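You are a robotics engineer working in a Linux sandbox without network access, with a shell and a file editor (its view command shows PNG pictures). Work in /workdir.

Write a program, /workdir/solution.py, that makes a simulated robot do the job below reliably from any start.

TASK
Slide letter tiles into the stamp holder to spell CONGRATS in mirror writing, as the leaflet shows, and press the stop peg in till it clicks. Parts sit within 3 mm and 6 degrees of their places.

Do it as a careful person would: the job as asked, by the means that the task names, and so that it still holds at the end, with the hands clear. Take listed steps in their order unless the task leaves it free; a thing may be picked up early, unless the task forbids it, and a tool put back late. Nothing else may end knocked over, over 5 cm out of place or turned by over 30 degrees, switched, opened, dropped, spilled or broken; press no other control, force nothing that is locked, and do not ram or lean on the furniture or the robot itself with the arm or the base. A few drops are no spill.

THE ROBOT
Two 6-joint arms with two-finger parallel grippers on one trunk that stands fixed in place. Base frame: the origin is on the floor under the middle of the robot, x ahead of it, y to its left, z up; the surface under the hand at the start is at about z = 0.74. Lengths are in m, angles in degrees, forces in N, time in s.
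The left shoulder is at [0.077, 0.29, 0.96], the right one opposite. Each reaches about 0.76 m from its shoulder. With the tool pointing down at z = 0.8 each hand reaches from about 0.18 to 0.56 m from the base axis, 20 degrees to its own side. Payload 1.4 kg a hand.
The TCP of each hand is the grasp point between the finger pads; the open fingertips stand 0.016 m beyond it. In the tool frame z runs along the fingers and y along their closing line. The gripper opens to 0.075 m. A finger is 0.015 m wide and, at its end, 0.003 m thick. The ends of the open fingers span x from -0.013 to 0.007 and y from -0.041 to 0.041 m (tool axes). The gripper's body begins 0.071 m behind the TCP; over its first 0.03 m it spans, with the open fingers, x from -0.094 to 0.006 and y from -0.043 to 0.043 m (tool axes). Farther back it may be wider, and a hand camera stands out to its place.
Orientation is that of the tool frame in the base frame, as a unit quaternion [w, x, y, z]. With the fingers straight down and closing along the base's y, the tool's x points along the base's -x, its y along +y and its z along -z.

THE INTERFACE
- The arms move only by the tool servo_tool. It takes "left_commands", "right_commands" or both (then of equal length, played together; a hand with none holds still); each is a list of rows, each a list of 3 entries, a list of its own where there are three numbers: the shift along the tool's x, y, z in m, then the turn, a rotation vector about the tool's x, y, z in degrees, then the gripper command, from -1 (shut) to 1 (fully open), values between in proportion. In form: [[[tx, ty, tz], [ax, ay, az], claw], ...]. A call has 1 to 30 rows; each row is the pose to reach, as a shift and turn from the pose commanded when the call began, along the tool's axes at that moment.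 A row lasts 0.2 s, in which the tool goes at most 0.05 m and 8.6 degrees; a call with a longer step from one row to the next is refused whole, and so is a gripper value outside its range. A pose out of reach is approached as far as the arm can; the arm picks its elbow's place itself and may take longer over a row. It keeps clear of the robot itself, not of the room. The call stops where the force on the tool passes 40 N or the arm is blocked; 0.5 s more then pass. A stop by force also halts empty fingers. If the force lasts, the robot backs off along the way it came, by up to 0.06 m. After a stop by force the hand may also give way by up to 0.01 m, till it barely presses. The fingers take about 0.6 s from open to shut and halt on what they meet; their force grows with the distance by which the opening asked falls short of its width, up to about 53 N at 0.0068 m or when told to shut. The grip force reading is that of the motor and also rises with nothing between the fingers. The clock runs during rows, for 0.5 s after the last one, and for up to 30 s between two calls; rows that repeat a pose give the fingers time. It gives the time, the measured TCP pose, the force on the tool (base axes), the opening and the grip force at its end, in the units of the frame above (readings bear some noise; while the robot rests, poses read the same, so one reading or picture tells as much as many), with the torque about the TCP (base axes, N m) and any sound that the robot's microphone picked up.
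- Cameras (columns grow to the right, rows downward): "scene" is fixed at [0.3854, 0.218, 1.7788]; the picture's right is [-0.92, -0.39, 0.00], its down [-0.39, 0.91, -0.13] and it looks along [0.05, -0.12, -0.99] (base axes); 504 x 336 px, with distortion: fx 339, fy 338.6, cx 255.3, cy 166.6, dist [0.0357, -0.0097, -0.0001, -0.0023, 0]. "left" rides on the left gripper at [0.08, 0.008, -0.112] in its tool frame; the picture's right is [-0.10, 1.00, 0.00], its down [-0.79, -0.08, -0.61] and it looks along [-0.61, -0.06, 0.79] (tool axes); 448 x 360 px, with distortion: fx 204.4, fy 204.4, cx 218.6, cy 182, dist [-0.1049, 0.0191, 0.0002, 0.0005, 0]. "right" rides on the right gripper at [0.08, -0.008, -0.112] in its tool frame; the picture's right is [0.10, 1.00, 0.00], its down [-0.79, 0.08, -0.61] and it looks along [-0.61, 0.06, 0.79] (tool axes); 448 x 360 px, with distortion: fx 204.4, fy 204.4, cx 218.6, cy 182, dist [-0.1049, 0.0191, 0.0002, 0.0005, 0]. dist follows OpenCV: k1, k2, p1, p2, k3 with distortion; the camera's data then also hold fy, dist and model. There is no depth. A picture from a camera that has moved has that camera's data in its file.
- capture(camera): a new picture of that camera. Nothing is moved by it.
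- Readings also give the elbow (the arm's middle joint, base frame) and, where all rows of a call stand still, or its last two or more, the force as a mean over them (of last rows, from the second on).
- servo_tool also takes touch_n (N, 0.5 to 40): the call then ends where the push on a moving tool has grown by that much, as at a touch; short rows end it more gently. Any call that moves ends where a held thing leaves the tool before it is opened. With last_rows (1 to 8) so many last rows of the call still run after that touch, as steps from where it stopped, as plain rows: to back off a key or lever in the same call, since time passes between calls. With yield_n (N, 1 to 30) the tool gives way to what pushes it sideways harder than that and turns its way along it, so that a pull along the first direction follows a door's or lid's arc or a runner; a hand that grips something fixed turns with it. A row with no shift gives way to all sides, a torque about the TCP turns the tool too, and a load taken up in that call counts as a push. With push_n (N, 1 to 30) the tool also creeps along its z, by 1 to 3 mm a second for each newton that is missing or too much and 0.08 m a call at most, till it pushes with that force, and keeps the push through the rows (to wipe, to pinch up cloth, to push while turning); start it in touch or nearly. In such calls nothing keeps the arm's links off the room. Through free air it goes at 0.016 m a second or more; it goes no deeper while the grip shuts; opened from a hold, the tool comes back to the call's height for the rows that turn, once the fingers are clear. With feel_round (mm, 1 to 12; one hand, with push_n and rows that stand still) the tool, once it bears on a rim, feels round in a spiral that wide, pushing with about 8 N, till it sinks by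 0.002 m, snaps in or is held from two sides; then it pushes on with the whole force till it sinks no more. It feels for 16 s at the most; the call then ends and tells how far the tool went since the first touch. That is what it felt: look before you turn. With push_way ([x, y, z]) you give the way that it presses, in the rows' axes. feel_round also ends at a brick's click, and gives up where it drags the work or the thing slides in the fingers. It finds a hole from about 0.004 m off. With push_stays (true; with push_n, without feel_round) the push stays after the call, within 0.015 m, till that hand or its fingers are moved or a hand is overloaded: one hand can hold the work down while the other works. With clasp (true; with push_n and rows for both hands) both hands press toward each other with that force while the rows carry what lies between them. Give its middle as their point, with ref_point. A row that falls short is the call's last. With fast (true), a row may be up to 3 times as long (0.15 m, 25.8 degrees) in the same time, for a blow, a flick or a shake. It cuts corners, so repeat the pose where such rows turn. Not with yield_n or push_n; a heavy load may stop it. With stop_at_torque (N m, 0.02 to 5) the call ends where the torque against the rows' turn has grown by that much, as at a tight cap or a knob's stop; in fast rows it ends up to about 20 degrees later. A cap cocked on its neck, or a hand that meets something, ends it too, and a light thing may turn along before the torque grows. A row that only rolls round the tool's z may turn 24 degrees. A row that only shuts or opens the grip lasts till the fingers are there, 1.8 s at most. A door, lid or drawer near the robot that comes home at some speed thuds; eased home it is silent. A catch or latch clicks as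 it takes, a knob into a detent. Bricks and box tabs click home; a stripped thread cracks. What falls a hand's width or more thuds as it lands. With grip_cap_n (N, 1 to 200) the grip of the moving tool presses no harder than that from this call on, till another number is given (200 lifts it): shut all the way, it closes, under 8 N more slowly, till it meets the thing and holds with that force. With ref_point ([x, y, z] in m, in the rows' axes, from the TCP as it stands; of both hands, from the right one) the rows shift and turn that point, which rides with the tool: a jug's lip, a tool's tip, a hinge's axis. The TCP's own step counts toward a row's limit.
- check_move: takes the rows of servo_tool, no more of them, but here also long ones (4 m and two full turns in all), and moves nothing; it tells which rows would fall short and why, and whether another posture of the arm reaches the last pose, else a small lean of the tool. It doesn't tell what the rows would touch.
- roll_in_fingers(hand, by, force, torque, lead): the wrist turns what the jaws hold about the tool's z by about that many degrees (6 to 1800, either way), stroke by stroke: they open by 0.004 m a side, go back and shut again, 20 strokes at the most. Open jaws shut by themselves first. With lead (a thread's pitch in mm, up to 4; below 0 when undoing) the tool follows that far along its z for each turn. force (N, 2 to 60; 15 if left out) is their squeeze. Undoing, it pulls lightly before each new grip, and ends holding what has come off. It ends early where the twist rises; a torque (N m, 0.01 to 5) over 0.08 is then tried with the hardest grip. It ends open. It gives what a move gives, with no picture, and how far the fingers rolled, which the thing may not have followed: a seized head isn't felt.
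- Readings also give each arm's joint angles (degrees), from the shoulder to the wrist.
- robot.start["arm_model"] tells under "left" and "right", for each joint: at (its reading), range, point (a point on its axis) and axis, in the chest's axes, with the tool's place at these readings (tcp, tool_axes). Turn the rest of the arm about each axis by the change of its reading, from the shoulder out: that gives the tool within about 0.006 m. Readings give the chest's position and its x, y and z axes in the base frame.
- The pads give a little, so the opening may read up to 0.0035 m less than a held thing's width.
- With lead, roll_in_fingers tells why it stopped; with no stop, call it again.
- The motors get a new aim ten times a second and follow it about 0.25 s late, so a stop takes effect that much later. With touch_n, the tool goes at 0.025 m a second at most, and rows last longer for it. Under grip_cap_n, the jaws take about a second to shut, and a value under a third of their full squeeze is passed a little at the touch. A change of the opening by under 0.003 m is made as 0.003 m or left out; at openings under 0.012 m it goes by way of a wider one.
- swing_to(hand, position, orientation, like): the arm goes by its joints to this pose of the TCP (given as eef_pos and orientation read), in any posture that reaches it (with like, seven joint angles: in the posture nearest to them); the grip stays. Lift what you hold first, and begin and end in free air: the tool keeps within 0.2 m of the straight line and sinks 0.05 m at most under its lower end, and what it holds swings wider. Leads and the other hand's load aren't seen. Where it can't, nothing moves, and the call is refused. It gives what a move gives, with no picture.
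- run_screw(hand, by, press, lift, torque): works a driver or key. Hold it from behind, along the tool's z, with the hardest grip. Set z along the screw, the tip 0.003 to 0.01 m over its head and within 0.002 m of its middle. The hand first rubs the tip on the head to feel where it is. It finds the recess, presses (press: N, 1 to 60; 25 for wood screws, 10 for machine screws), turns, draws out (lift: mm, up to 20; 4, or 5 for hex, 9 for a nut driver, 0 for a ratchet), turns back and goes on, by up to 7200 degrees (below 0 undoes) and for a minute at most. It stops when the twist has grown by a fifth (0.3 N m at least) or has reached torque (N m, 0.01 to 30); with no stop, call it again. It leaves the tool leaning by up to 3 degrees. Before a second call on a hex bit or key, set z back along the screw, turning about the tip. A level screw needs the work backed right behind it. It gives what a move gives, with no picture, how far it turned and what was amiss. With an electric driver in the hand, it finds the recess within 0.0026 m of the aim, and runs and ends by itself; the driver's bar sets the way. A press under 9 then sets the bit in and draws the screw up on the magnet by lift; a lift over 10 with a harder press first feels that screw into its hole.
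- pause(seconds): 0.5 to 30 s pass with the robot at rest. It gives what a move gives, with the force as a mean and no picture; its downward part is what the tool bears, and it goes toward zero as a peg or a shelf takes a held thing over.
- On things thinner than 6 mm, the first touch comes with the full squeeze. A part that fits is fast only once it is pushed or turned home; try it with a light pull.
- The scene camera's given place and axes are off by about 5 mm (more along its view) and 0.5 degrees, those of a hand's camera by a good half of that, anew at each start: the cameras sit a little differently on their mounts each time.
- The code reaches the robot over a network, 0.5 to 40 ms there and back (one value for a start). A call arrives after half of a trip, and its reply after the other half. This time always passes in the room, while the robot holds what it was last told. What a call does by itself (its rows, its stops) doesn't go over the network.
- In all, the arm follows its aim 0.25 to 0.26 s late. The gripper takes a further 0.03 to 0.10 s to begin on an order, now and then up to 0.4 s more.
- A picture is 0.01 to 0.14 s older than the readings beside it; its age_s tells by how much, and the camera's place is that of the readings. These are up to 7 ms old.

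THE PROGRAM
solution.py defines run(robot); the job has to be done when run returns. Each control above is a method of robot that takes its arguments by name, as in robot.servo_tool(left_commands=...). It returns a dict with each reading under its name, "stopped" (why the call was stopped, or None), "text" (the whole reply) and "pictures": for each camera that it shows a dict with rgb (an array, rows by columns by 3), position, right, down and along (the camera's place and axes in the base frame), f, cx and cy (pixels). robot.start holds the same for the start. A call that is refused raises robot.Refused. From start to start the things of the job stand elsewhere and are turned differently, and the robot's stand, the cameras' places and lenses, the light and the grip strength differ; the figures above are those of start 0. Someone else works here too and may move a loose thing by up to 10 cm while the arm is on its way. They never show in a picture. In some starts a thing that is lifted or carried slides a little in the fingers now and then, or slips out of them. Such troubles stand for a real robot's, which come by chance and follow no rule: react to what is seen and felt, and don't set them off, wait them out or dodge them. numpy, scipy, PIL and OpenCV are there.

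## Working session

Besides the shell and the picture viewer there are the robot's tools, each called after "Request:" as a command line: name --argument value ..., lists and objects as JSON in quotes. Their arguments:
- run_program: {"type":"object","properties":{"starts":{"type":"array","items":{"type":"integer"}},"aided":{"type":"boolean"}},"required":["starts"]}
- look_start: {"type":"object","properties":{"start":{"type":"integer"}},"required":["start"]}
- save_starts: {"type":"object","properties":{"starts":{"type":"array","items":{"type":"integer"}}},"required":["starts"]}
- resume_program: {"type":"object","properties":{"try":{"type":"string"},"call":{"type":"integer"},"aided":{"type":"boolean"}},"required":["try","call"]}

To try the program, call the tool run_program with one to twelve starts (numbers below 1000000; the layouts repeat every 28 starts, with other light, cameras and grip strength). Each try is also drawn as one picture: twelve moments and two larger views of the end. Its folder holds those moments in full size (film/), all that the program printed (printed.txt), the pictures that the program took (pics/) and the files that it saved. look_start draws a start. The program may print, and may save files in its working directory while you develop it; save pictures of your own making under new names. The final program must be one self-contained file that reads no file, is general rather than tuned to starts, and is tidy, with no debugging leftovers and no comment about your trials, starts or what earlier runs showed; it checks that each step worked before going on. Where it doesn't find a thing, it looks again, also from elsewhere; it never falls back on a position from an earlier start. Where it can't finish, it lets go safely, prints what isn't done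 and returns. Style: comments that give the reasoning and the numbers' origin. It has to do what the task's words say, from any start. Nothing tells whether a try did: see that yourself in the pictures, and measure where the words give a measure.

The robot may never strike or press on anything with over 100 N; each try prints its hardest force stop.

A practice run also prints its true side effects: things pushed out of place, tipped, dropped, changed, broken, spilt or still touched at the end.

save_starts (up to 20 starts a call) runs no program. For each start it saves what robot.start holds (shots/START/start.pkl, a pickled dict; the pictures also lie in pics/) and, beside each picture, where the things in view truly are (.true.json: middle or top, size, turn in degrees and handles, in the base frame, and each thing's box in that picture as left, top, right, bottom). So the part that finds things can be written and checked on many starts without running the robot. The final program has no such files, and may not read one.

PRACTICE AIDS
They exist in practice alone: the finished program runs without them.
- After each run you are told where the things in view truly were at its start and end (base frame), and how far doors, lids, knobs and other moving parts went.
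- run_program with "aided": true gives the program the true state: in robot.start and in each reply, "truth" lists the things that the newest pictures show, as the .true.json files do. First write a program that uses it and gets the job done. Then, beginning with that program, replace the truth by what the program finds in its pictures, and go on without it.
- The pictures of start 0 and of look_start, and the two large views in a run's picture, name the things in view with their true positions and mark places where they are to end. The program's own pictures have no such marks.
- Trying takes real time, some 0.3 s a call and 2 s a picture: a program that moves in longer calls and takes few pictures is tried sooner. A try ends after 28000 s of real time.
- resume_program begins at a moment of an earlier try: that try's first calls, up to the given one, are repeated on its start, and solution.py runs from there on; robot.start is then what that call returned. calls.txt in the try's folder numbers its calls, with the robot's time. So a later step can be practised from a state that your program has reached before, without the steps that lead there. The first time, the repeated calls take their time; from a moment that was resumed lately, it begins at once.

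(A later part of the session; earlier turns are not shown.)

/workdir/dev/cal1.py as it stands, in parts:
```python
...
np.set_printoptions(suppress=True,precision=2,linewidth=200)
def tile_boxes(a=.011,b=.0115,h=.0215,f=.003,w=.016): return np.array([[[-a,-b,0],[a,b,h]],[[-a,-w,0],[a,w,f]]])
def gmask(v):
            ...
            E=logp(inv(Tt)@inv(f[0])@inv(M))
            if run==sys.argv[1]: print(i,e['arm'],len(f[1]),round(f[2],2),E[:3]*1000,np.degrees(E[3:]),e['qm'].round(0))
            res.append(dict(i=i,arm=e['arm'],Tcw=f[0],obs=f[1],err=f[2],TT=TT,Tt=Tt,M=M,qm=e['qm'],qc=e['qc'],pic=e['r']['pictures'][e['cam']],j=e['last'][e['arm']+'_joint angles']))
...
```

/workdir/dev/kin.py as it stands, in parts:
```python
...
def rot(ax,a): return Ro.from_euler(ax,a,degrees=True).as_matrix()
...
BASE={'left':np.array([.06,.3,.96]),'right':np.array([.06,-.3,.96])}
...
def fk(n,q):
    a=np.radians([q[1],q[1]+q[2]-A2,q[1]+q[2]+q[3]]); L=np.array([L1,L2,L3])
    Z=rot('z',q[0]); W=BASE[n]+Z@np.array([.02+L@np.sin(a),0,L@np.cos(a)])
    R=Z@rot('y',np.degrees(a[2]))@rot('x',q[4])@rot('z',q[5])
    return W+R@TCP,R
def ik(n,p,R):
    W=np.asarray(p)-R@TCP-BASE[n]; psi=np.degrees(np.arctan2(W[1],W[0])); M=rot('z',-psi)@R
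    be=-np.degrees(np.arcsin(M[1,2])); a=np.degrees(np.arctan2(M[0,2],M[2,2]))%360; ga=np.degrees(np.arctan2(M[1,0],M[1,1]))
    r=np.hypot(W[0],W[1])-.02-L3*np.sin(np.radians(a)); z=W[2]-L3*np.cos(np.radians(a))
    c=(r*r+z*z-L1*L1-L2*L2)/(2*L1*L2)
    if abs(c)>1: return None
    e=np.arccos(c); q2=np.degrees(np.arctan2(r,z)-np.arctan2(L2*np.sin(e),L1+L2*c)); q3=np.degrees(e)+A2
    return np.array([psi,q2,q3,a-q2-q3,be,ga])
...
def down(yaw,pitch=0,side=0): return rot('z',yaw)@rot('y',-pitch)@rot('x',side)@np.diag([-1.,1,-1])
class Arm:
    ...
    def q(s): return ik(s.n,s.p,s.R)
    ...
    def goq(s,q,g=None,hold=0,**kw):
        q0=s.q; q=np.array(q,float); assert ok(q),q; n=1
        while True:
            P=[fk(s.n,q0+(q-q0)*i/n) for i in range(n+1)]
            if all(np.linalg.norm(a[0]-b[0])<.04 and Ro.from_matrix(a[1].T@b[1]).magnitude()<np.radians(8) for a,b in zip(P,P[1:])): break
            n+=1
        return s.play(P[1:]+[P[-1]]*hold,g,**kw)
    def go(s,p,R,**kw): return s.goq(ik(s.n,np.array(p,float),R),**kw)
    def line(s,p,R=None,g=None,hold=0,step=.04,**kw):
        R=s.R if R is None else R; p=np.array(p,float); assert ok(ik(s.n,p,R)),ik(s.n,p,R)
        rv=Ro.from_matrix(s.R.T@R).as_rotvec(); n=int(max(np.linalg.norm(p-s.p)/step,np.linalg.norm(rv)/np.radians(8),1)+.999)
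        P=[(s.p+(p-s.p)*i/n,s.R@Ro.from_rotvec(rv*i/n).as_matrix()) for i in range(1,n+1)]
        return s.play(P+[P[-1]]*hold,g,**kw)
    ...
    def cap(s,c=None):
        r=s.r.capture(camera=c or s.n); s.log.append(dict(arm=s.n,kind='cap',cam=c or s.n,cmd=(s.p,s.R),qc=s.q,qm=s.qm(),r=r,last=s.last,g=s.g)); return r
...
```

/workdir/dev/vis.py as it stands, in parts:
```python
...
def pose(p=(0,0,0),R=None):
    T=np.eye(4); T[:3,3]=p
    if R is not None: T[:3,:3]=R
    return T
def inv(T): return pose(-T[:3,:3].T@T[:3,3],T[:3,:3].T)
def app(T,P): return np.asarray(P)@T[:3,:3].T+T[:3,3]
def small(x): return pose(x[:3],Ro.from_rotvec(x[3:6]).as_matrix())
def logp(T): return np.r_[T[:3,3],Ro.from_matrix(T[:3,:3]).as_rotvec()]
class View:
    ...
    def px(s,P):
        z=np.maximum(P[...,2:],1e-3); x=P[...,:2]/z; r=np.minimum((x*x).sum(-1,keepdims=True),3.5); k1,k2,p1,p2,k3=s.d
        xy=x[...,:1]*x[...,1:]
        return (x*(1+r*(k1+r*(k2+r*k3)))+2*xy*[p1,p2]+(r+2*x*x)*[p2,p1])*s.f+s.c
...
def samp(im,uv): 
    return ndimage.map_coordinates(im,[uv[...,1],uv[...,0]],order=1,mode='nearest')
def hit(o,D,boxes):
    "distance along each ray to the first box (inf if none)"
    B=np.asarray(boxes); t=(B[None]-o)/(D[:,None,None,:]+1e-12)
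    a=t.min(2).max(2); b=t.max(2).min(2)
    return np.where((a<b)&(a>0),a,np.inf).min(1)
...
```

View /workdir/dev/m.png

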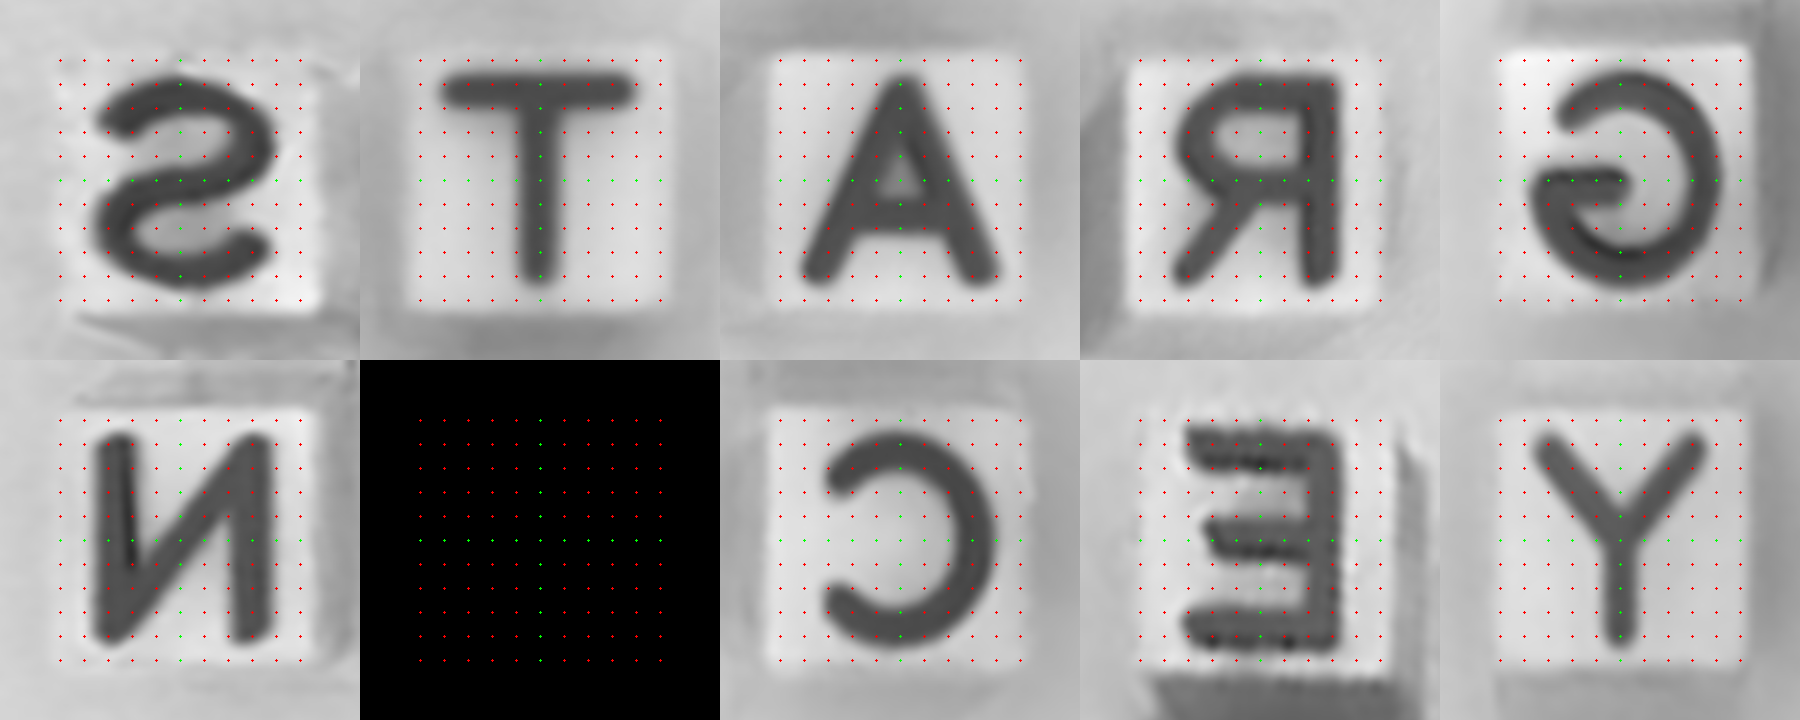

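```bash
cd /workdir; sed -i 's/a=.011,b=.0115,h=.0215,f=.003,w=.016/a=.01075,b=.0109,h=.0206,f=.0033,w=.0158/' dev/cal1.py; sed -i 's/if run==sys.argv\[1\]: print/if 0: print/' dev/cal1.py; python3 dev/cal1.py 007_start24 007_start0 007_start5 007_start27 006_start8
cat > dev/cal3.py <<'E'
import sys,pickle; sys.path.insert(0,'/workdir/dev')
from vis import *
np.set_printoptions(suppress=True,precision=2,linewidth=220)
def jac(f,n,e=1e-6):
    r0=f(np.zeros(n)); return r0,np.array([(f(np.eye(n)[i]*e)-r0)/e for i in range(n)]).T
def axes(n,q):
    Z=rot('z',q[0]); a=np.radians([q[1],q[1]+q[2]-A2,q[1]+q[2]+q[3]]); P=[BASE[n],BASE[n]+Z@[.02,0,0]]
    for L,b in zip((L1,L2,L3),a): P.append(P[-1]+Z@[L*np.sin(b),0,L*np.cos(b)])
    P.append(P[-1]); R1=Z@rot('y',np.degrees(a[2])); R=fk(n,q)[1]
    return np.array(P),np.array([[0,0,1],Z[:,1],Z[:,1],Z[:,1],R1[:,0],R[:,2]])
def torque(n,q):
    P,A=axes(n,q); p,R=fk(n,q)
    ms=[(1.5,(P[1]+P[2])/2,1),(1.0,(P[2]+P[3])/2,2),(.45,P[3]*.3+P[4]*.7,3),(.4,P[4],4),(.7,P[4]+R@[0.005,0,.06],5)]
    return np.array([sum(m*np.cross(c-P[j],[0,0,-9.81])@A[j] for m,c,k in ms if k>=j) for j in range(6)])
data={}
for run in ('007_start24','007_start0','007_start5','007_start27'):
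  for e in pickle.load(open(f'dev/fit_{run}.pkl','rb')):
    v=View(e['pic']); P=np.vstack([app(e['TT'][o[0]],o[1]) for o in e['obs']]); n=np.vstack([o[2] for o in e['obs']]); u=np.vstack([o[3] for o in e['obs']])
    Tt=inv(e['Tcw'])@inv(e['M'])   # true tool pose if the mount were as told
    r,J=jac(lambda x:((v.px(app(inv(Tt@small(x)@e['M']),P))-u)*n).sum(1),6)
    w=1/(1+(r/.6)**2)/.6**2; C=np.linalg.inv(J.T@(J*w[:,None]))
    data.setdefault((run,e['arm']),[]).append(dict(q=e['qm'],qc=e['qc'],Tt=e['Tt'],true=Tt,C=C,i=e['i'],tq=torque(e['arm'],e['qm'])))
pickle.dump(data,open('dev/kdata.pkl','wb'))
print(np.median([np.sqrt(np.diag(d['C'])) for D in data.values() for d in D],axis=0)*[1e3,1e3,1e3,57,57,57])
E
python3 dev/cal3.py
cat > dev/cal4.py <<'E'
import sys,pickle; sys.path.insert(0,'/workdir/dev')
from vis import *
from scipy.optimize import least_squares
np.set_printoptions(suppress=True,precision=2,linewidth=220)
data=pickle.load(open('dev/kdata.pkl','rb'))
def model(n,d,x,terms):
    dq=np.zeros(6); k=6; B=np.eye(4); q=d['q']
    for t in terms:
        y=x[k:k+6]; k+=6
        if t=='off': dq+=y
        if t=='sag': dq+=y*d['tq']/np.array([1,5,3,.7,.3,.05])
        if t=='gsign': dq+=y*np.tanh(d['tq']/np.array([1,.3,.2,.05,.03,.005]))
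        if t=='dir': dq+=y*np.clip((q-d['qc'])/np.array([.3,1.3,1.1,.8,.8,.8]),-1,1)
        if t=='lin': dq+=y*(q-[0,40,70,50,0,0])/40
        if t=='base': B=pose(BASE[n])@small(np.r_[y[:3]*.003,np.radians(y[3:])])@pose(-BASE[n])
    return B@pose(*fk(n,q+dq))@small(np.r_[x[:3]*.003,np.radians(x[3:6])*.3])
for terms in (['off'],['off','sag'],['off','sag','dir'],['off','sag','dir','gsign'],['off','sag','dir','lin'],['off','sag','dir','base']):
  print(terms); E=[]
  for (run,n),D in data.items():
    W=[np.linalg.cholesky(np.linalg.inv(d['C']+np.diag(np.r_[[.0004]*3,[.002]*3]**2))).T for d in D]
    er=lambda x:np.array([logp(inv(d['true'])@model(n,d,x,terms)) for d in D])
    r=least_squares(lambda x:np.r_[np.concatenate([w@e for w,e in zip(W,er(x))]),x[:6],x[6:]/2],np.zeros(6+6*len(terms)),loss='soft_l1',max_nfev=15)
    e=er(r.x)*[1e3,1e3,1e3,57,57,57]; E.append(e)
    print('  ',run[4:],n,round(r.cost/len(D),2),*(r.x.reshape(-1,6) if len(terms) in(1,3) else r.x.reshape(-1,6)[-1:]))
  print('  rms',np.vstack(E).std(0))
E
time python3 dev/cal4.py
```

```text
007_start24 62
007_start0 62
007_start5 62
007_start27 62
006_start8 24
[0.37 0.38 0.3  0.11 0.12 0.05]
['off']
   start24 left 11.79 [-1.64  0.85 -0.14 -2.06 -0.87  0.06] [ 0.24 -1.31  2.95 -3.54  2.1   1.96]
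   start24 right 5.89 [ 0.49 -0.42 -2.54 -0.37 -0.29  0.05] [ 1.02  0.67 -0.31  0.39  3.98  0.29]
   start0 left 9.06 [-0.72  0.11 -0.26 -0.09  0.03 -0.15] [ 0.21 -1.51  3.32 -3.23  1.36 -4.55]
   start0 right 6.5 [-1.42 -0.04 -0.55 -0.29  0.12 -0.09] [-0.23  0.77 -0.56  0.86  0.28 -1.56]
   start5 left 8.45 [-0.85 -0.47 -0.16  0.54  0.81  0.01] [ 1.19  1.72 -1.86  2.8   0.22 -0.24]
   start5 right 5.03 [ 1.13 -0.17 -1.32  0.68  0.7  -0.1 ] [-0.05 -0.25  1.14 -1.33 -0.86 -2.3 ]
   start27 left 4.93 [ 1.32 -0.15 -2.1  -0.47 -0.57 -0.03] [ 0.08  0.29  0.06  0.05 -0.38 -0.64]
   start27 right 6.76 [ 0.58 -0.44 -1.09 -0.2  -0.16  0.16] [-0.18 -0.67  1.97 -1.87 -0.46  3.  ]
  rms [1.78 1.72 1.09 0.29 0.27 0.24]
['off', 'sag']
   start24 left 9.39 [-0.    0.77 -1.3   0.59  0.19  0.42]
   start24 right 5.62 [ 0.   -0.02 -0.5   0.42  0.15 -0.45]
   start0 left 6.04 [ 0.    0.75  1.09 -0.26  0.56  0.66]
   start0 right 5.84 [-0.    0.04 -0.    0.46 -0.2   0.41]
   start5 left 6.58 [ 0.   -0.38 -0.15  0.61 -0.08  0.28]
   start5 right 3.9 [-0.    0.34  0.22  0.32  0.51 -0.26]
   start27 left 4.18 [-0.    0.28 -0.01  0.39  0.33 -0.53]
   start27 right 5.96 [0.   0.44 0.5  0.11 0.49 0.48]
  rms [1.51 1.44 1.02 0.28 0.26 0.24]
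['off', 'sag', 'dir']
   start24 left 8.2 [-1.62  1.06  0.81 -1.67 -1.05  0.05] [ 0.2  -3.36  4.71 -3.34  2.08  1.9 ] [-0.    0.8  -1.03  0.56  0.21  0.67] [0.18 0.07 0.07 0.05 0.14 0.1 ]
   start24 right 3.13 [ 0.73 -0.48 -2.08 -0.29 -0.47  0.06] [ 1.02  0.58 -0.31  0.58  3.94  0.3 ] [-0.    0.03 -0.19  0.31 -0.07 -0.52] [0.22 0.09 0.02 0.05 0.15 0.16]
   start0 left 4.97 [-0.67  0.13  0.5   0.21 -0.13 -0.15] [ 0.11 -3.34  1.32 -2.65  1.18 -4.65] [ 0.    0.71  1.03 -0.33  0.61 -0.29] [0.14 0.08 0.13 0.07 0.05 0.05]
   start0 right 3.75 [-1.42 -0.03 -0.38 -0.2  -0.16 -0.09] [-0.3   0.53 -0.9   0.87  0.19 -1.59] [-0.    0.1   0.13  0.22 -0.2  -0.04] [0.22 0.1  0.09 0.12 0.13 0.07]
   start5 left 5.11 [-0.61 -0.27  0.19  0.64  0.49 -0.01] [ 1.11  2.41 -2.03  3.11  0.15 -0.35] [ 0.   -0.22 -0.28  0.51 -0.11  0.14] [0.18 0.08 0.03 0.11 0.09 0.08]
   start5 right 2.02 [ 1.35 -0.18 -0.53  0.76  0.31 -0.1 ] [-0.05 -1.3   1.   -1.05 -0.85 -2.29] [ 0.    0.39  0.    0.26  0.34 -0.06] [0.19 0.07 0.04 0.05 0.14 0.07]
   start27 left 2.28 [ 1.42 -0.11 -1.56 -0.44 -0.85 -0.04] [ 0.04 -0.53  0.11  0.23 -0.36 -0.68] [ 0.    0.33 -0.12  0.31  0.34 -0.23] [0.18 0.09 0.05 0.05 0.08 0.08]
   start27 right 3.35 [ 0.41 -0.46 -0.28 -0.24 -0.42  0.16] [-0.17 -2.22  1.48 -1.61 -0.48  3.01] [-0.    0.52  0.32  0.11  0.38  0.2 ] [0.17 0.08 0.06 0.06 0.11 0.07]
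  rms [1.21 1.16 0.88 0.26 0.26 0.2 ]
['off', 'sag', 'dir', 'gsign']
   start24 left 8.14 [-0.   -1.7   2.38  0.07  0.04  0.11]
   start24 right 3.01 [ 0.    0.31 -0.18  0.27  0.08 -0.05]
   start0 left 4.93 [-0.   -1.66  0.65 -0.04 -0.06  0.21]
   start0 right 3.55 [ 0.    0.25 -0.35  0.17 -0.    0.03]
   start5 left 5.03 [-0.    1.21 -1.06  0.03 -0.15 -0.06]
   start5 right 1.94 [ 0.   -0.65  0.58  0.09  0.04  0.05]
   start27 left 2.17 [ 0.   -0.25  0.05  0.07  0.12 -0.12]
   start27 right 3.24 [ 0.   -1.07  0.63  0.33 -0.02  0.2 ]
  rms [1.18 1.16 0.88 0.26 0.26 0.2 ]
['off', 'sag', 'dir', 'lin']
   start24 left 6.3 [ 0.4   0.14 -0.75 -0.02  0.5   0.03]
   start24 right 2.61 [-0.45 -0.35  0.05  0.21 -1.08 -0.07]
   start0 left 3.93 [ 0.63 -0.41 -0.58 -0.25  0.21  0.06]
   start0 right 3.29 [-0.29  0.61  0.38  0.53 -0.51 -0.01]
   start5 left 4.01 [-0.52  0.11  0.55  0.88 -0.12 -0.03]
   start5 right 1.93 [ 0.04  0.15 -0.06  0.11 -0.27  0.01]
   start27 left 2.18 [-0.02 -0.02 -0.12  0.09  0.39  0.01]
   start27 right 2.67 [ 0.01 -0.56 -0.62 -0.24 -0.12 -0.03]
  rms [0.84 0.93 0.81 0.24 0.28 0.22]
['off', 'sag', 'dir', 'base']
   start24 left 2.69 [-3.46  0.09 -0.45  0.08 -1.18  0.34]
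   start24 right 1.4 [ 1.1   0.58 -1.46  0.36 -1.47  0.54]
   start0 left 1.37 [-3.06  1.6   0.66  0.02 -0.74  0.22]
   start0 right 1.99 [ 1.26  0.01 -0.45 -0.09 -1.09 -0.05]
   start5 left 2.33 [ 2.31  0.5   0.28 -0.29 -0.78  0.28]
   start5 right 1.35 [-0.62  0.44 -0.42 -0.04 -0.54 -0.15]
   start27 left 1.33 [-0.49  0.22 -0.61 -0.02 -1.14  0.04]
   start27 right 1.79 [-1.22 -0.71 -0.8  -0.04 -0.92 -0.16]
  rms [0.64 0.66 0.58 0.17 0.19 0.16]
real	1m5.451s
user	1m4.047s
sys	0m0.071s
```

```bash
cd /workdir; cat > dev/hold1.py <<'E'
import sys,pickle; sys.path.insert(0,'/workdir/dev')
from vis import *
np.set_printoptions(suppress=True,precision=2,linewidth=220)
names='L W zb zw zl wb ws xl xc wc xe xh rh'.split()
D0=np.array([111,29,14,19,22,17,12,76,71,15,-101,88,5.5])/1000
def model(D):
    L,W,zb,zw,zl,wb,ws,xl,xc,wc,xe,xh,rh=D; ln=[]
    for s in (1,-1):
        ln+=[([-L,s*W,zl],[xl,s*W,zl],18),([xl,s*W,zw],[L,s*W,zw],5),([-L,s*W,0],[L,s*W,0],20),([xe,s*ws,zl],[xc,s*ws,zl],18),([xe,s*ws,zw],[xc,s*ws,zw],18),
             ([xl,s*wb,zw],[L,s*wb,zw],5),([xl,s*wb,zb],[L,s*wb,zb],5),([xl,s*wc,zl],[xl,s*W,zl],2),([xl,s*wb,zw],[xl,s*W,zw],2),([xc,s*ws,zl],[xl,s*wc,zl],1),
             ([L,s*wb,zw],[L,s*W,zw],2),([L,s*W,0],[L,s*W,zw],2),([-L,s*W,0],[-L,s*W,zl],2),([L,s*wb,zb],[L,s*wb,zw],1)]
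    ln+=[([L,-wb,zb],[L,wb,zb],4),([L,-W,0],[L,W,0],6),([-L,-W,0],[-L,W,0],6),([-L,-W,zl],[-L,W,zl],6),([xe,-ws,zl],[xe,ws,zl],3),([xe,-ws,zb],[xe,ws,zb],3)]
    a=np.radians(np.arange(13)*30); c=np.c_[xh+rh*np.cos(a),rh*np.sin(a),0*a+zb]; ln+=[(p,q,1) for p,q in zip(c,c[1:])]
    P=[];T=[]
    for a,b,n in ln:
        a=np.array(a);b=np.array(b)
        for i in range(n): P.append(a+(b-a)*(i+.5)/n); T.append((b-a)/n)
    B=[[[-L,-W,0],[L,W,zb]],[[-L,-W,0],[xe,W,zl]],[[-L,wb,0],[L,W,zw]],[[-L,-W,0],[L,-wb,zw]],[[-L,ws,zw],[xc,W,zl]],[[-L,-W,zw],[xc,-ws,zl]],[[-L,wc,zw],[xl,W,zl]],[[-L,-W,zw],[xl,-wc,zl]]]
    return np.array(P),np.array(T),np.array(B)+np.array([[1,1,1],[-1,-1,-1]])*1e-4
def visible(v,T,P,B):
    o=inv(T)[:3,3]; Pc=app(T,P); uv=v.px(Pc)
    return (hit(o,P-o,B)>.999)&(Pc[:,2]>.03)&(uv>3).all(1)&(uv<[v.w-4,v.h-4]).all(1)&(np.hypot(Pc[:,0],Pc[:,1])<1.7*Pc[:,2])
def meas(v,T,P,Tn,rp):
    uv=v.px(app(T,P)); t=v.px(app(T,P+Tn*.5))-v.px(app(T,P-Tn*.5)); Ln=np.linalg.norm(t,axis=1); n=(t/Ln[:,None])[:,::-1]*[1,-1]
    d=np.arange(-rp-3,rp+3.01,.25); a=np.linspace(-.4,.4,7)
    pr=samp(v.lum,uv[:,None,None]+n[:,None,None]*d[None,:,None,None]+t[:,None,None]*a[None,None,:,None]).mean(2)
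    g1=ndimage.gaussian_filter1d(pr,2.5,axis=1,order=1)*4; g2=ndimage.gaussian_filter1d(pr,3,axis=1,order=2)*16
    E=np.hypot(g1,1.3*g2)[:,12:-12]; d=d[12:-12]; j=E.argmax(1)
    return uv+n*d[j][:,None],n,(E.max(1)>2.5)&(j>0)&(j<len(d)-1)&(pr.min(1)>35)&(Ln>1.5)
def draw(v,T,P,Tn,k,sc=3):
    im=cv2.resize(v.rgb[...,::-1],None,fx=sc,fy=sc,interpolation=cv2.INTER_CUBIC)
    for p,t in zip(P[k],Tn[k]):
        a,b=((v.px(app(T,np.array([p-t*.3,p+t*.3])))+.5)*sc-.5)*16; cv2.line(im,tuple(a.astype(int)),tuple(b.astype(int)),(0,255,0),1,cv2.LINE_AA,4)
    return im
def jac(f,n,e=1e-6):
    r0=f(np.zeros(n)); return r0,np.array([(f(np.eye(n)[i]*e)-r0)/e for i in range(n)]).T
if __name__=='__main__':
    res=pickle.load(open('dev/fit_006_start8.pkl','rb')); TH=pose([.431,.024,.74],rot('z',159)); D=D0.copy()
    V=[View(e['pic']) for e in res]; Ts=[e['Tcw']@TH for e in res]
    for rp in (4,3,3,2,2,1.5,1.5,1.5):
        H=np.zeros((13,13)); g=np.zeros(13); P,Tn,B=model(D); keep=[]
        dP=np.array([(model(D+np.eye(13)[i]*1e-5)[0]-P)/1e-5 for i in range(13)])
        for i,(v,T,e) in enumerate(zip(V,Ts,res)):
            k=np.flatnonzero(visible(v,T,P,B))
            if len(k)<20: keep.append(None); continue
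            u,n,good=meas(v,T,P[k],Tn[k],rp); k,u,n=k[good],u[good],n[good]
            Pt=np.vstack([app(inv(TH)@e['TT'][o[0]],o[1]) for o in e['obs']]); nt=np.vstack([o[2] for o in e['obs']]); ut=np.vstack([o[3] for o in e['obs']])
            r,J=jac(lambda x:np.r_[((v.px(app(T@small(x[:6]),P[k]+np.tensordot(x[6:],dP[:,k],1)))-u)*n).sum(1),((v.px(app(T@small(x[:6]),Pt))-ut)*nt).sum(1)*.6],19)
            w=1/(1+(r/(rp/3))**2); A=J.T@(J*w[:,None]); b=J.T@(w*r); K=np.linalg.solve(A[:6,:6],np.c_[A[:6,6:],b[:6]]); keep.append(K)
            H+=A[6:,6:]-A[6:,:6]@K[:,:13]; g+=b[6:]-A[6:,:6]@K[:,13]
        x=-np.linalg.solve(H+np.eye(13)*1e5,g); D+=x
        Ts=[T if K is None else T@small(-K[:,13]-K[:,:13]@x) for T,K in zip(Ts,keep)]
        print(dict(zip(names,(D*1000).round(1).tolist())))
    P,Tn,B=model(D); ims=[]
    for v,T,e in zip(V,Ts,res):
        im=draw(v,T,P,Tn,visible(v,T,P,B),4); c=np.clip(v.px(app(T,[.08,0,.015])),[75,60],[448-75,300]).astype(int)*4
        if visible(v,T,np.array([[.088,0,.03]]),B)[0] and inv(T)[:3,3][0]>-.0 and np.linalg.norm(inv(T)[:3,3]-[.09,0,0])<.17: ims.append(im[c[1]-240:c[1]+240,c[0]-300:c[0]+300][::-1,::-1])
    ims=(ims+[ims[0]*0]*9)[:9]; cv2.imwrite('dev/m.png',np.vstack([np.hstack(ims[i:i+3]) for i in (0,3,6)]))
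E
python3 dev/hold1.py
```

```text
{'L': 111.1, 'W': 28.9, 'zb': 14.0, 'zw': 18.6, 'zl': 21.1, 'wb': 17.3, 'ws': 11.8, 'xl': 74.4, 'xc': 70.5, 'wc': 15.9, 'xe': -101.4, 'xh': 87.5, 'rh': 5.2}
{'L': 111.1, 'W': 28.9, 'zb': 14.1, 'zw': 18.4, 'zl': 20.9, 'wb': 17.5, 'ws': 11.7, 'xl': 73.7, 'xc': 70.3, 'wc': 16.1, 'xe': -101.4, 'xh': 87.4, 'rh': 5.1}
{'L': 111.1, 'W': 28.9, 'zb': 14.0, 'zw': 18.3, 'zl': 20.8, 'wb': 17.5, 'ws': 11.7, 'xl': 73.3, 'xc': 70.3, 'wc': 16.0, 'xe': -101.3, 'xh': 87.1, 'rh': 5.1}
{'L': 111.1, 'W': 28.9, 'zb': 14.0, 'zw': 18.3, 'zl': 20.9, 'wb': 17.5, 'ws': 11.7, 'xl': 73.1, 'xc': 70.4, 'wc': 16.0, 'xe': -101.3, 'xh': 87.0, 'rh': 5.1}
{'L': 111.1, 'W': 28.9, 'zb': 13.9, 'zw': 18.2, 'zl': 20.9, 'wb': 17.6, 'ws': 11.7, 'xl': 73.1, 'xc': 70.6, 'wc': 15.9, 'xe': -101.3, 'xh': 87.0, 'rh': 5.1}
{'L': 111.1, 'W': 28.9, 'zb': 13.8, 'zw': 18.2, 'zl': 20.9, 'wb': 17.6, 'ws': 11.7, 'xl': 73.1, 'xc': 70.6, 'wc': 15.9, 'xe': -101.3, 'xh': 86.9, 'rh': 5.1}
{'L': 111.1, 'W': 28.9, 'zb': 13.8, 'zw': 18.2, 'zl': 20.9, 'wb': 17.6, 'ws': 11.7, 'xl': 73.1, 'xc': 70.6, 'wc': 15.8, 'xe': -101.3, 'xh': 86.9, 'rh': 5.1}
{'L': 111.1, 'W': 28.9, 'zb': 13.8, 'zw': 18.1, 'zl': 20.9, 'wb': 17.5, 'ws': 11.7, 'xl': 73.1, 'xc': 70.7, 'wc': 15.8, 'xe': -101.3, 'xh': 86.9, 'rh': 5.0}
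```

View /workdir/dev/m.png

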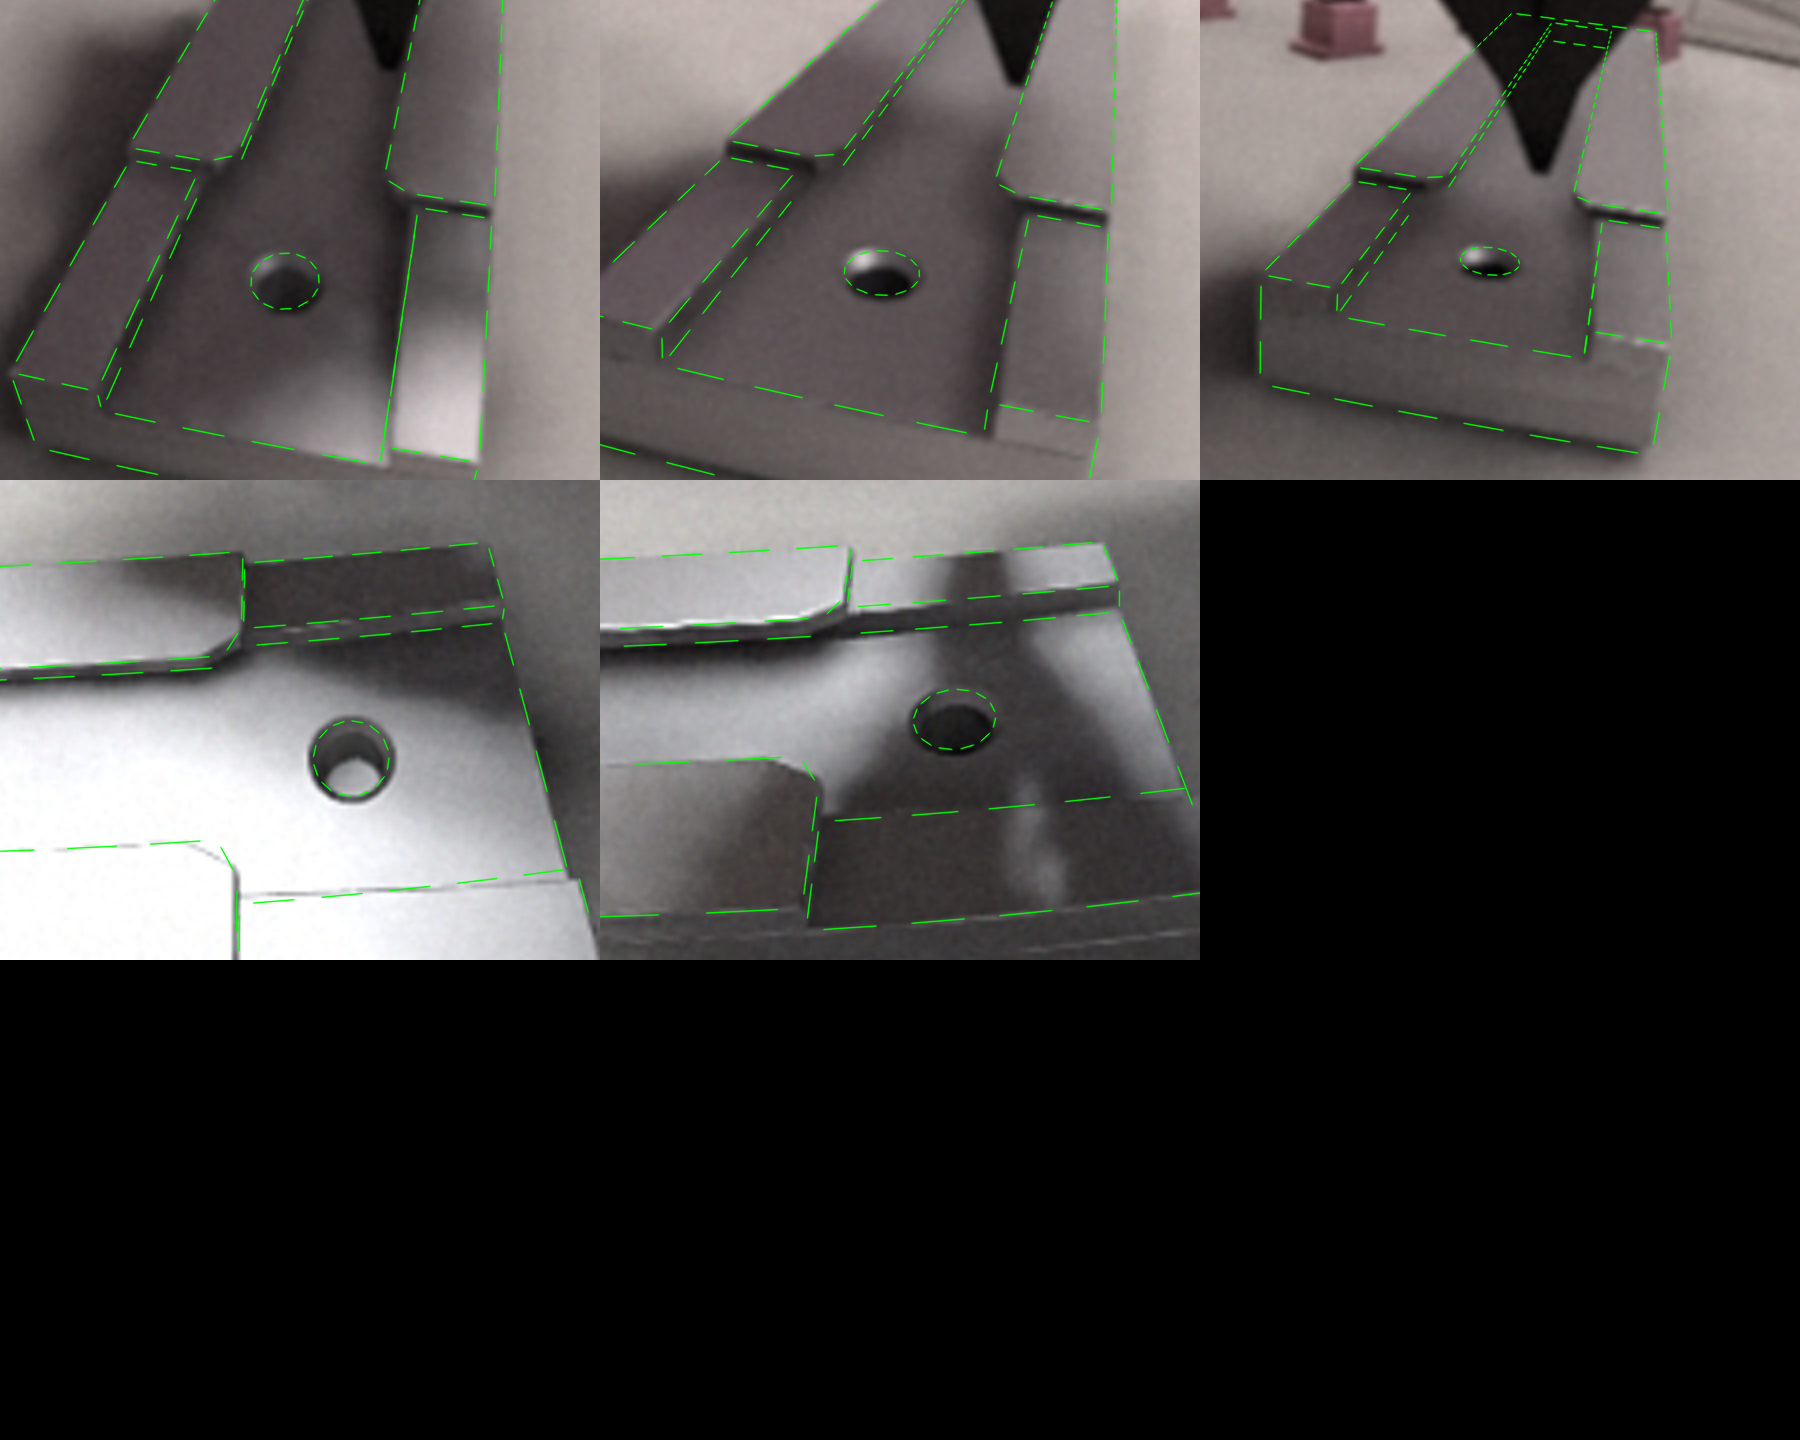

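```bash
cd /workdir; python3 - <<'E'
s=open('dev/hold1.py').read()
s=s.replace("xe xh rh'","xe xh rh wo'").replace("[111,29,14,19,22,17,12,76,71,15,-101,88,5.5]","[111,29,14,18.2,21,16.7,11.7,73,67,14.7,-101.3,87,5.7,18.5]").replace("xe,xh,rh=D","xe,xh,rh,wo=D")
s=s.replace("[L,s*wb,","[L,s*wo,").replace("([L,-wb,zb],[L,wb,zb],4)","([L,-wo,zb],[L,wo,zb],4)").replace("[[-L,wb,0],[L,W,zw]],[[-L,-W,0],[L,-wb,zw]]","[[-L,wo,0],[L,W,zw]],[[-L,-W,0],[L,-wo,zw]]")
s=s.replace("13,13","14,14").replace("zeros(13)","zeros(14)").replace("eye(13)","eye(14)").replace("for i in range(13)","for i in range(14)").replace(",19)",",20)").replace(":13]",":14]").replace(",13]",",14]").replace("(4,3,3,2,2,1.5,1.5,1.5)","(3,2,2,1.5,1.5,1.5)")
s=s.replace("[xl,s*wc,zl],1)","[xl,s*wc,zl],2)")
open('dev/hold1.py','w').write(s)
E
python3 dev/hold1.py | tail -2; python3 - <<'E'
import cv2
cv2.imwrite('/workdir/dev/m.png',cv2.imread('/workdir/dev/m.png')[:960])
E
```

```text
{'L': 111.0, 'W': 28.9, 'zb': 13.9, 'zw': 18.1, 'zl': 21.0, 'wb': 16.4, 'ws': 11.7, 'xl': 73.1, 'xc': 67.6, 'wc': 14.5, 'xe': -101.2, 'xh': 87.1, 'rh': 5.3, 'wo': 18.5}
{'L': 111.1, 'W': 28.9, 'zb': 13.9, 'zw': 18.1, 'zl': 21.0, 'wb': 16.4, 'ws': 11.7, 'xl': 73.1, 'xc': 67.6, 'wc': 14.5, 'xe': -101.2, 'xh': 87.1, 'rh': 5.3, 'wo': 18.5}
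```

View /workdir/dev/m.png

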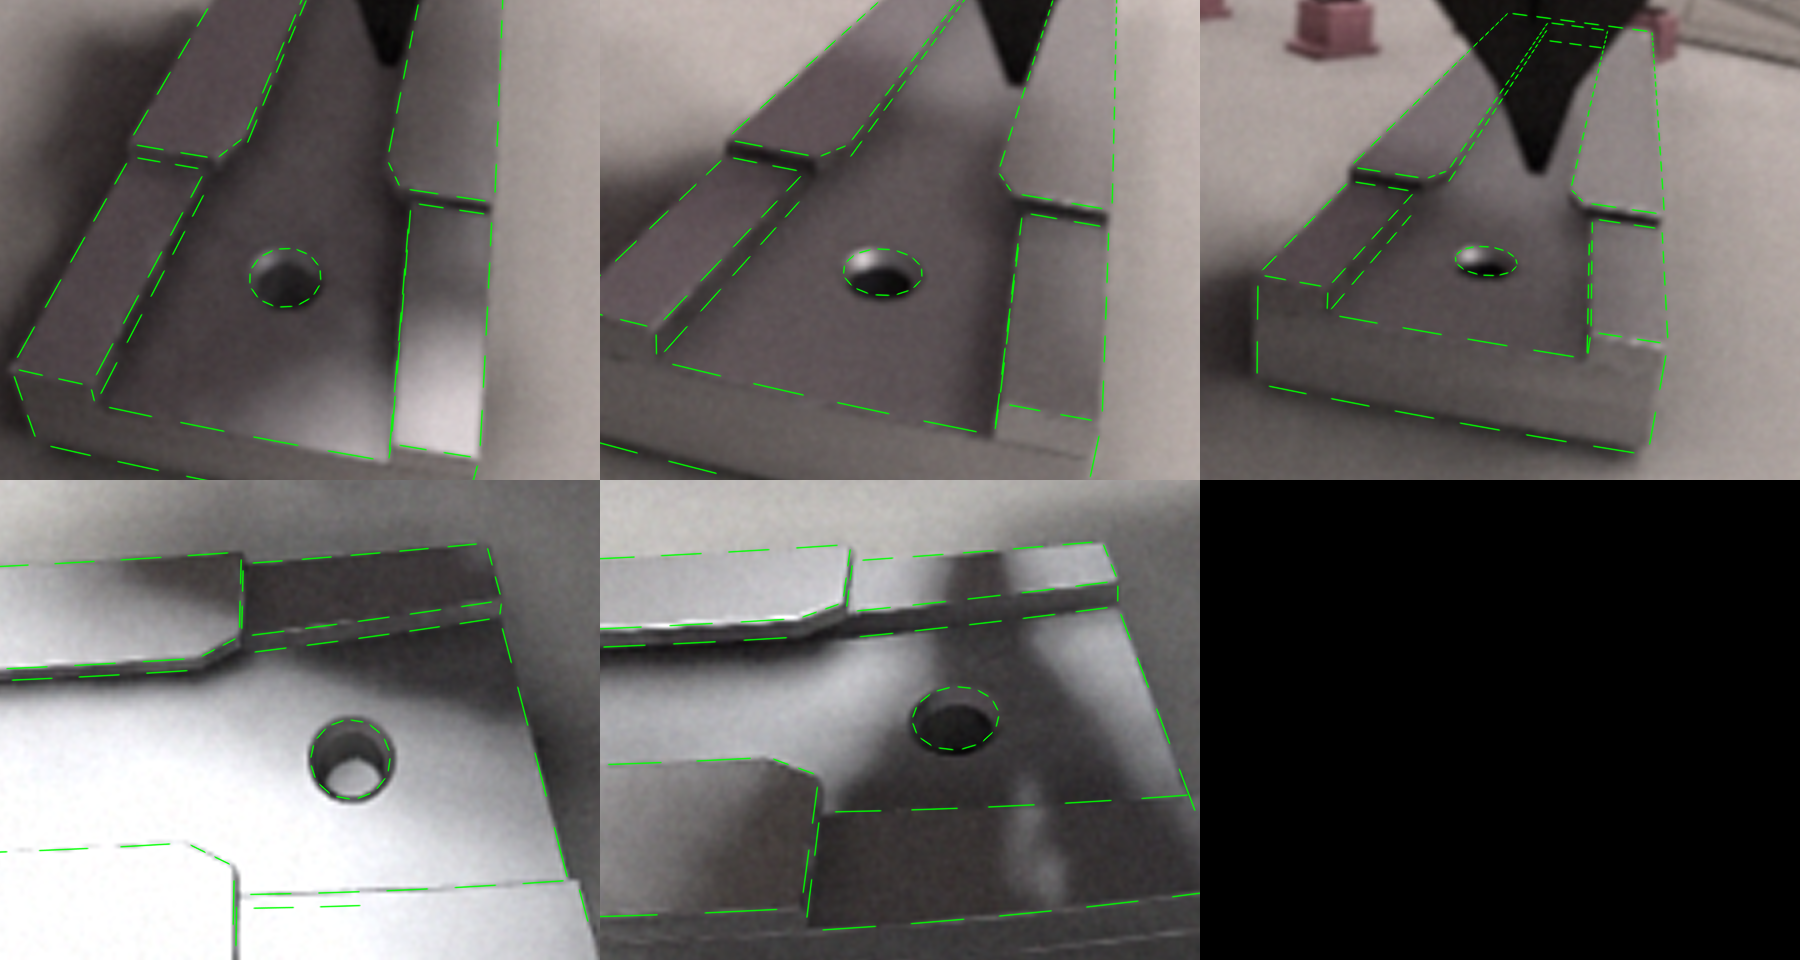

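```bash
cd /workdir; cat > solution.py <<'E'
import sys,pickle,json; sys.path.insert(0,'/workdir/dev')
from kin import *
np.set_printoptions(suppress=True,precision=2,linewidth=200)
def run(robot):
    log=[]; A=Arm(robot,'right',log); B=Arm(robot,'left',log)
    B.go([0.30,0.14,0.92],down(-90,50),g=1,hold=3); B.cap()
    for p,yaw in (([.33,-.02,.88],0),([.33,-.03,.88],90),([.33,-.08,.88],-70),([.33,-.08,.83],0),([.33,-.08,.83],90)):
        q=ik('right',np.array(p),down(yaw)); print(q)
        A.goq(q,g=1,hold=3); B.cap(); log[-1]['other']=A.meas()
    A.go([.33,-.12,.9],down(0))
    B.go([0.30,0.10,0.86],down(-90,45),g=1,hold=3)
    for p,yaw,g in (([.30,.04,.84],0,.2),([.30,.04,.84],60,.2),([.3,.04,.84],0,-1)):
        A.go(p,down(yaw),g=g,hold=3); B.cap(); log[-1]['other']=A.meas(); A.cap()
    pickle.dump(log,open('log.pkl','wb'))
E
```

```text
(no output)
```

Request:
run_program --starts '[8]'

```text
start 8: the program ran to its end; ended at 32 s after 23 calls; force stops 0; side effects: none; picture: runs/008_start8/film.png
truly, at the start (base frame, m): stamp holder middle [0.431, 0.024, 0.751], turned 159.0 degrees; letter s tile middle [0.572, -0.061, 0.752], turned -135.0 degrees; letter t tile middle [0.344, -0.12, 0.752], turned 137.0 degrees; letter a tile middle [0.409, -0.11, 0.752], turned 58.0 degrees; letter r tile middle [0.492, -0.136, 0.752], turned -55.0 degrees; letter g tile middle [0.176, -0.238, 0.752], turned -37.0 degrees; letter n tile middle [0.249, -0.291, 0.752], turned 56.0 degrees; letter o tile middle [0.608, 0.007, 0.752], turned -119.0 degrees; letter c tile middle [0.606, 0.14, 0.752], turned 45.0 degrees; teal stop peg middle [0.24, -0.086, 0.761], turned 117.0 degrees; letter y tile middle [0.368, -0.205, 0.752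], turned -119.0 degrees; peg block middle [0.24, -0.086, 0.747], turned -153.0 degrees; stamp leaflet middle [0.608, -0.233, 0.873], turned -133.0 degrees; red velvet bar middle [0.152, -0.4, 0.753], turned -126.0 degrees; letter e tile middle [0.552, 0.078, 0.752], turned -144.0 degrees
truly, at the end (base frame, m): stamp holder middle [0.431, 0.024, 0.751], turned 159.0 degrees; letter s tile middle [0.572, -0.061, 0.752], turned -135.0 degrees; letter t tile middle [0.344, -0.12, 0.752], turned 137.0 degrees; letter a tile middle [0.409, -0.11, 0.752], turned 58.0 degrees; letter r tile middle [0.492, -0.136, 0.752], turned -55.0 degrees; letter g tile middle [0.176, -0.238, 0.752], turned -37.0 degrees; letter n tile middle [0.249, -0.291, 0.752], turned 56.0 degrees; letter o tile middle [0.608, 0.007, 0.752], turned -119.0 degrees; letter c tile middle [0.606, 0.14, 0.752], turned 45.0 degrees; teal stop peg middle [0.24, -0.086, 0.761], turned 117.0 degrees; peg block middle [0.24, -0.086, 0.747], turned -153.0 degrees; letter y tile middle [0.368, -0.205, 0.752], turned -119.0 degrees; letter e tile middle [0.552, 0.078, 0.752], turned -144.0 degrees; stamp leaflet middle [0.608, -0.233, 0.873], turned -133.0 degrees; lemon bar middle [0.088, -0.336, 0.753], turned -139.0 degrees
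[41.72 35.77 80.34 63.9  -0.   41.72]
[ 49.31  34.26  82.77  62.97  -0.   -40.69]
[ 32.08  17.9  106.99  55.11  -0.   102.08]
[35.02 31.67 99.06 49.27 -0.   35.02]
[ 44.36  30.55 100.86  48.59  -0.   -45.64]
```

```bash
cd /workdir; cat > dev/grip.py <<'E'
import sys,pickle; sys.path.insert(0,'/workdir/dev')
from vis import *
log=pickle.load(open('runs/008_start8/log.pkl','rb')); ims=[]
for e in log:
    if 'other' not in e: continue
    v=View(e['r']['pictures']['left']); T=inv(v.T)@pose(*e['other']); o=inv(T)[:3,3]
    a=np.arange(-.13,.13,.0006); z=np.arange(-.19,.04,.0006); A,Z=np.meshgrid(a,z)
    side=abs(o[1])>abs(o[0]); P=np.stack([A,A*0,Z] if side else [A*0,A,Z],-1); uv=v.px(app(T,P)).astype(np.float32)
    im=cv2.remap(((v.rgb[...,::-1]/255.)**.6*255).astype(np.uint8),uv[...,0],uv[...,1],cv2.INTER_CUBIC)
    for x in range(-12,13,2):
        for y in range(-18,4,2): cv2.circle(im,(int((x/100+.13)/.0006),int((y/100+.19)/.0006)),1,(0,0,255) if x and y else (0,255,0),-1)
    cv2.putText(im,('xz ' if side else 'yz ')+str(o.round(2)),(3,14),0,.45,(0,255,255)); ims.append(im)
cv2.imwrite('dev/m.png',np.vstack([np.hstack(ims[:4]),np.hstack(ims[4:8])]))
E
python3 dev/grip.py
```

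```text
(no output)
```

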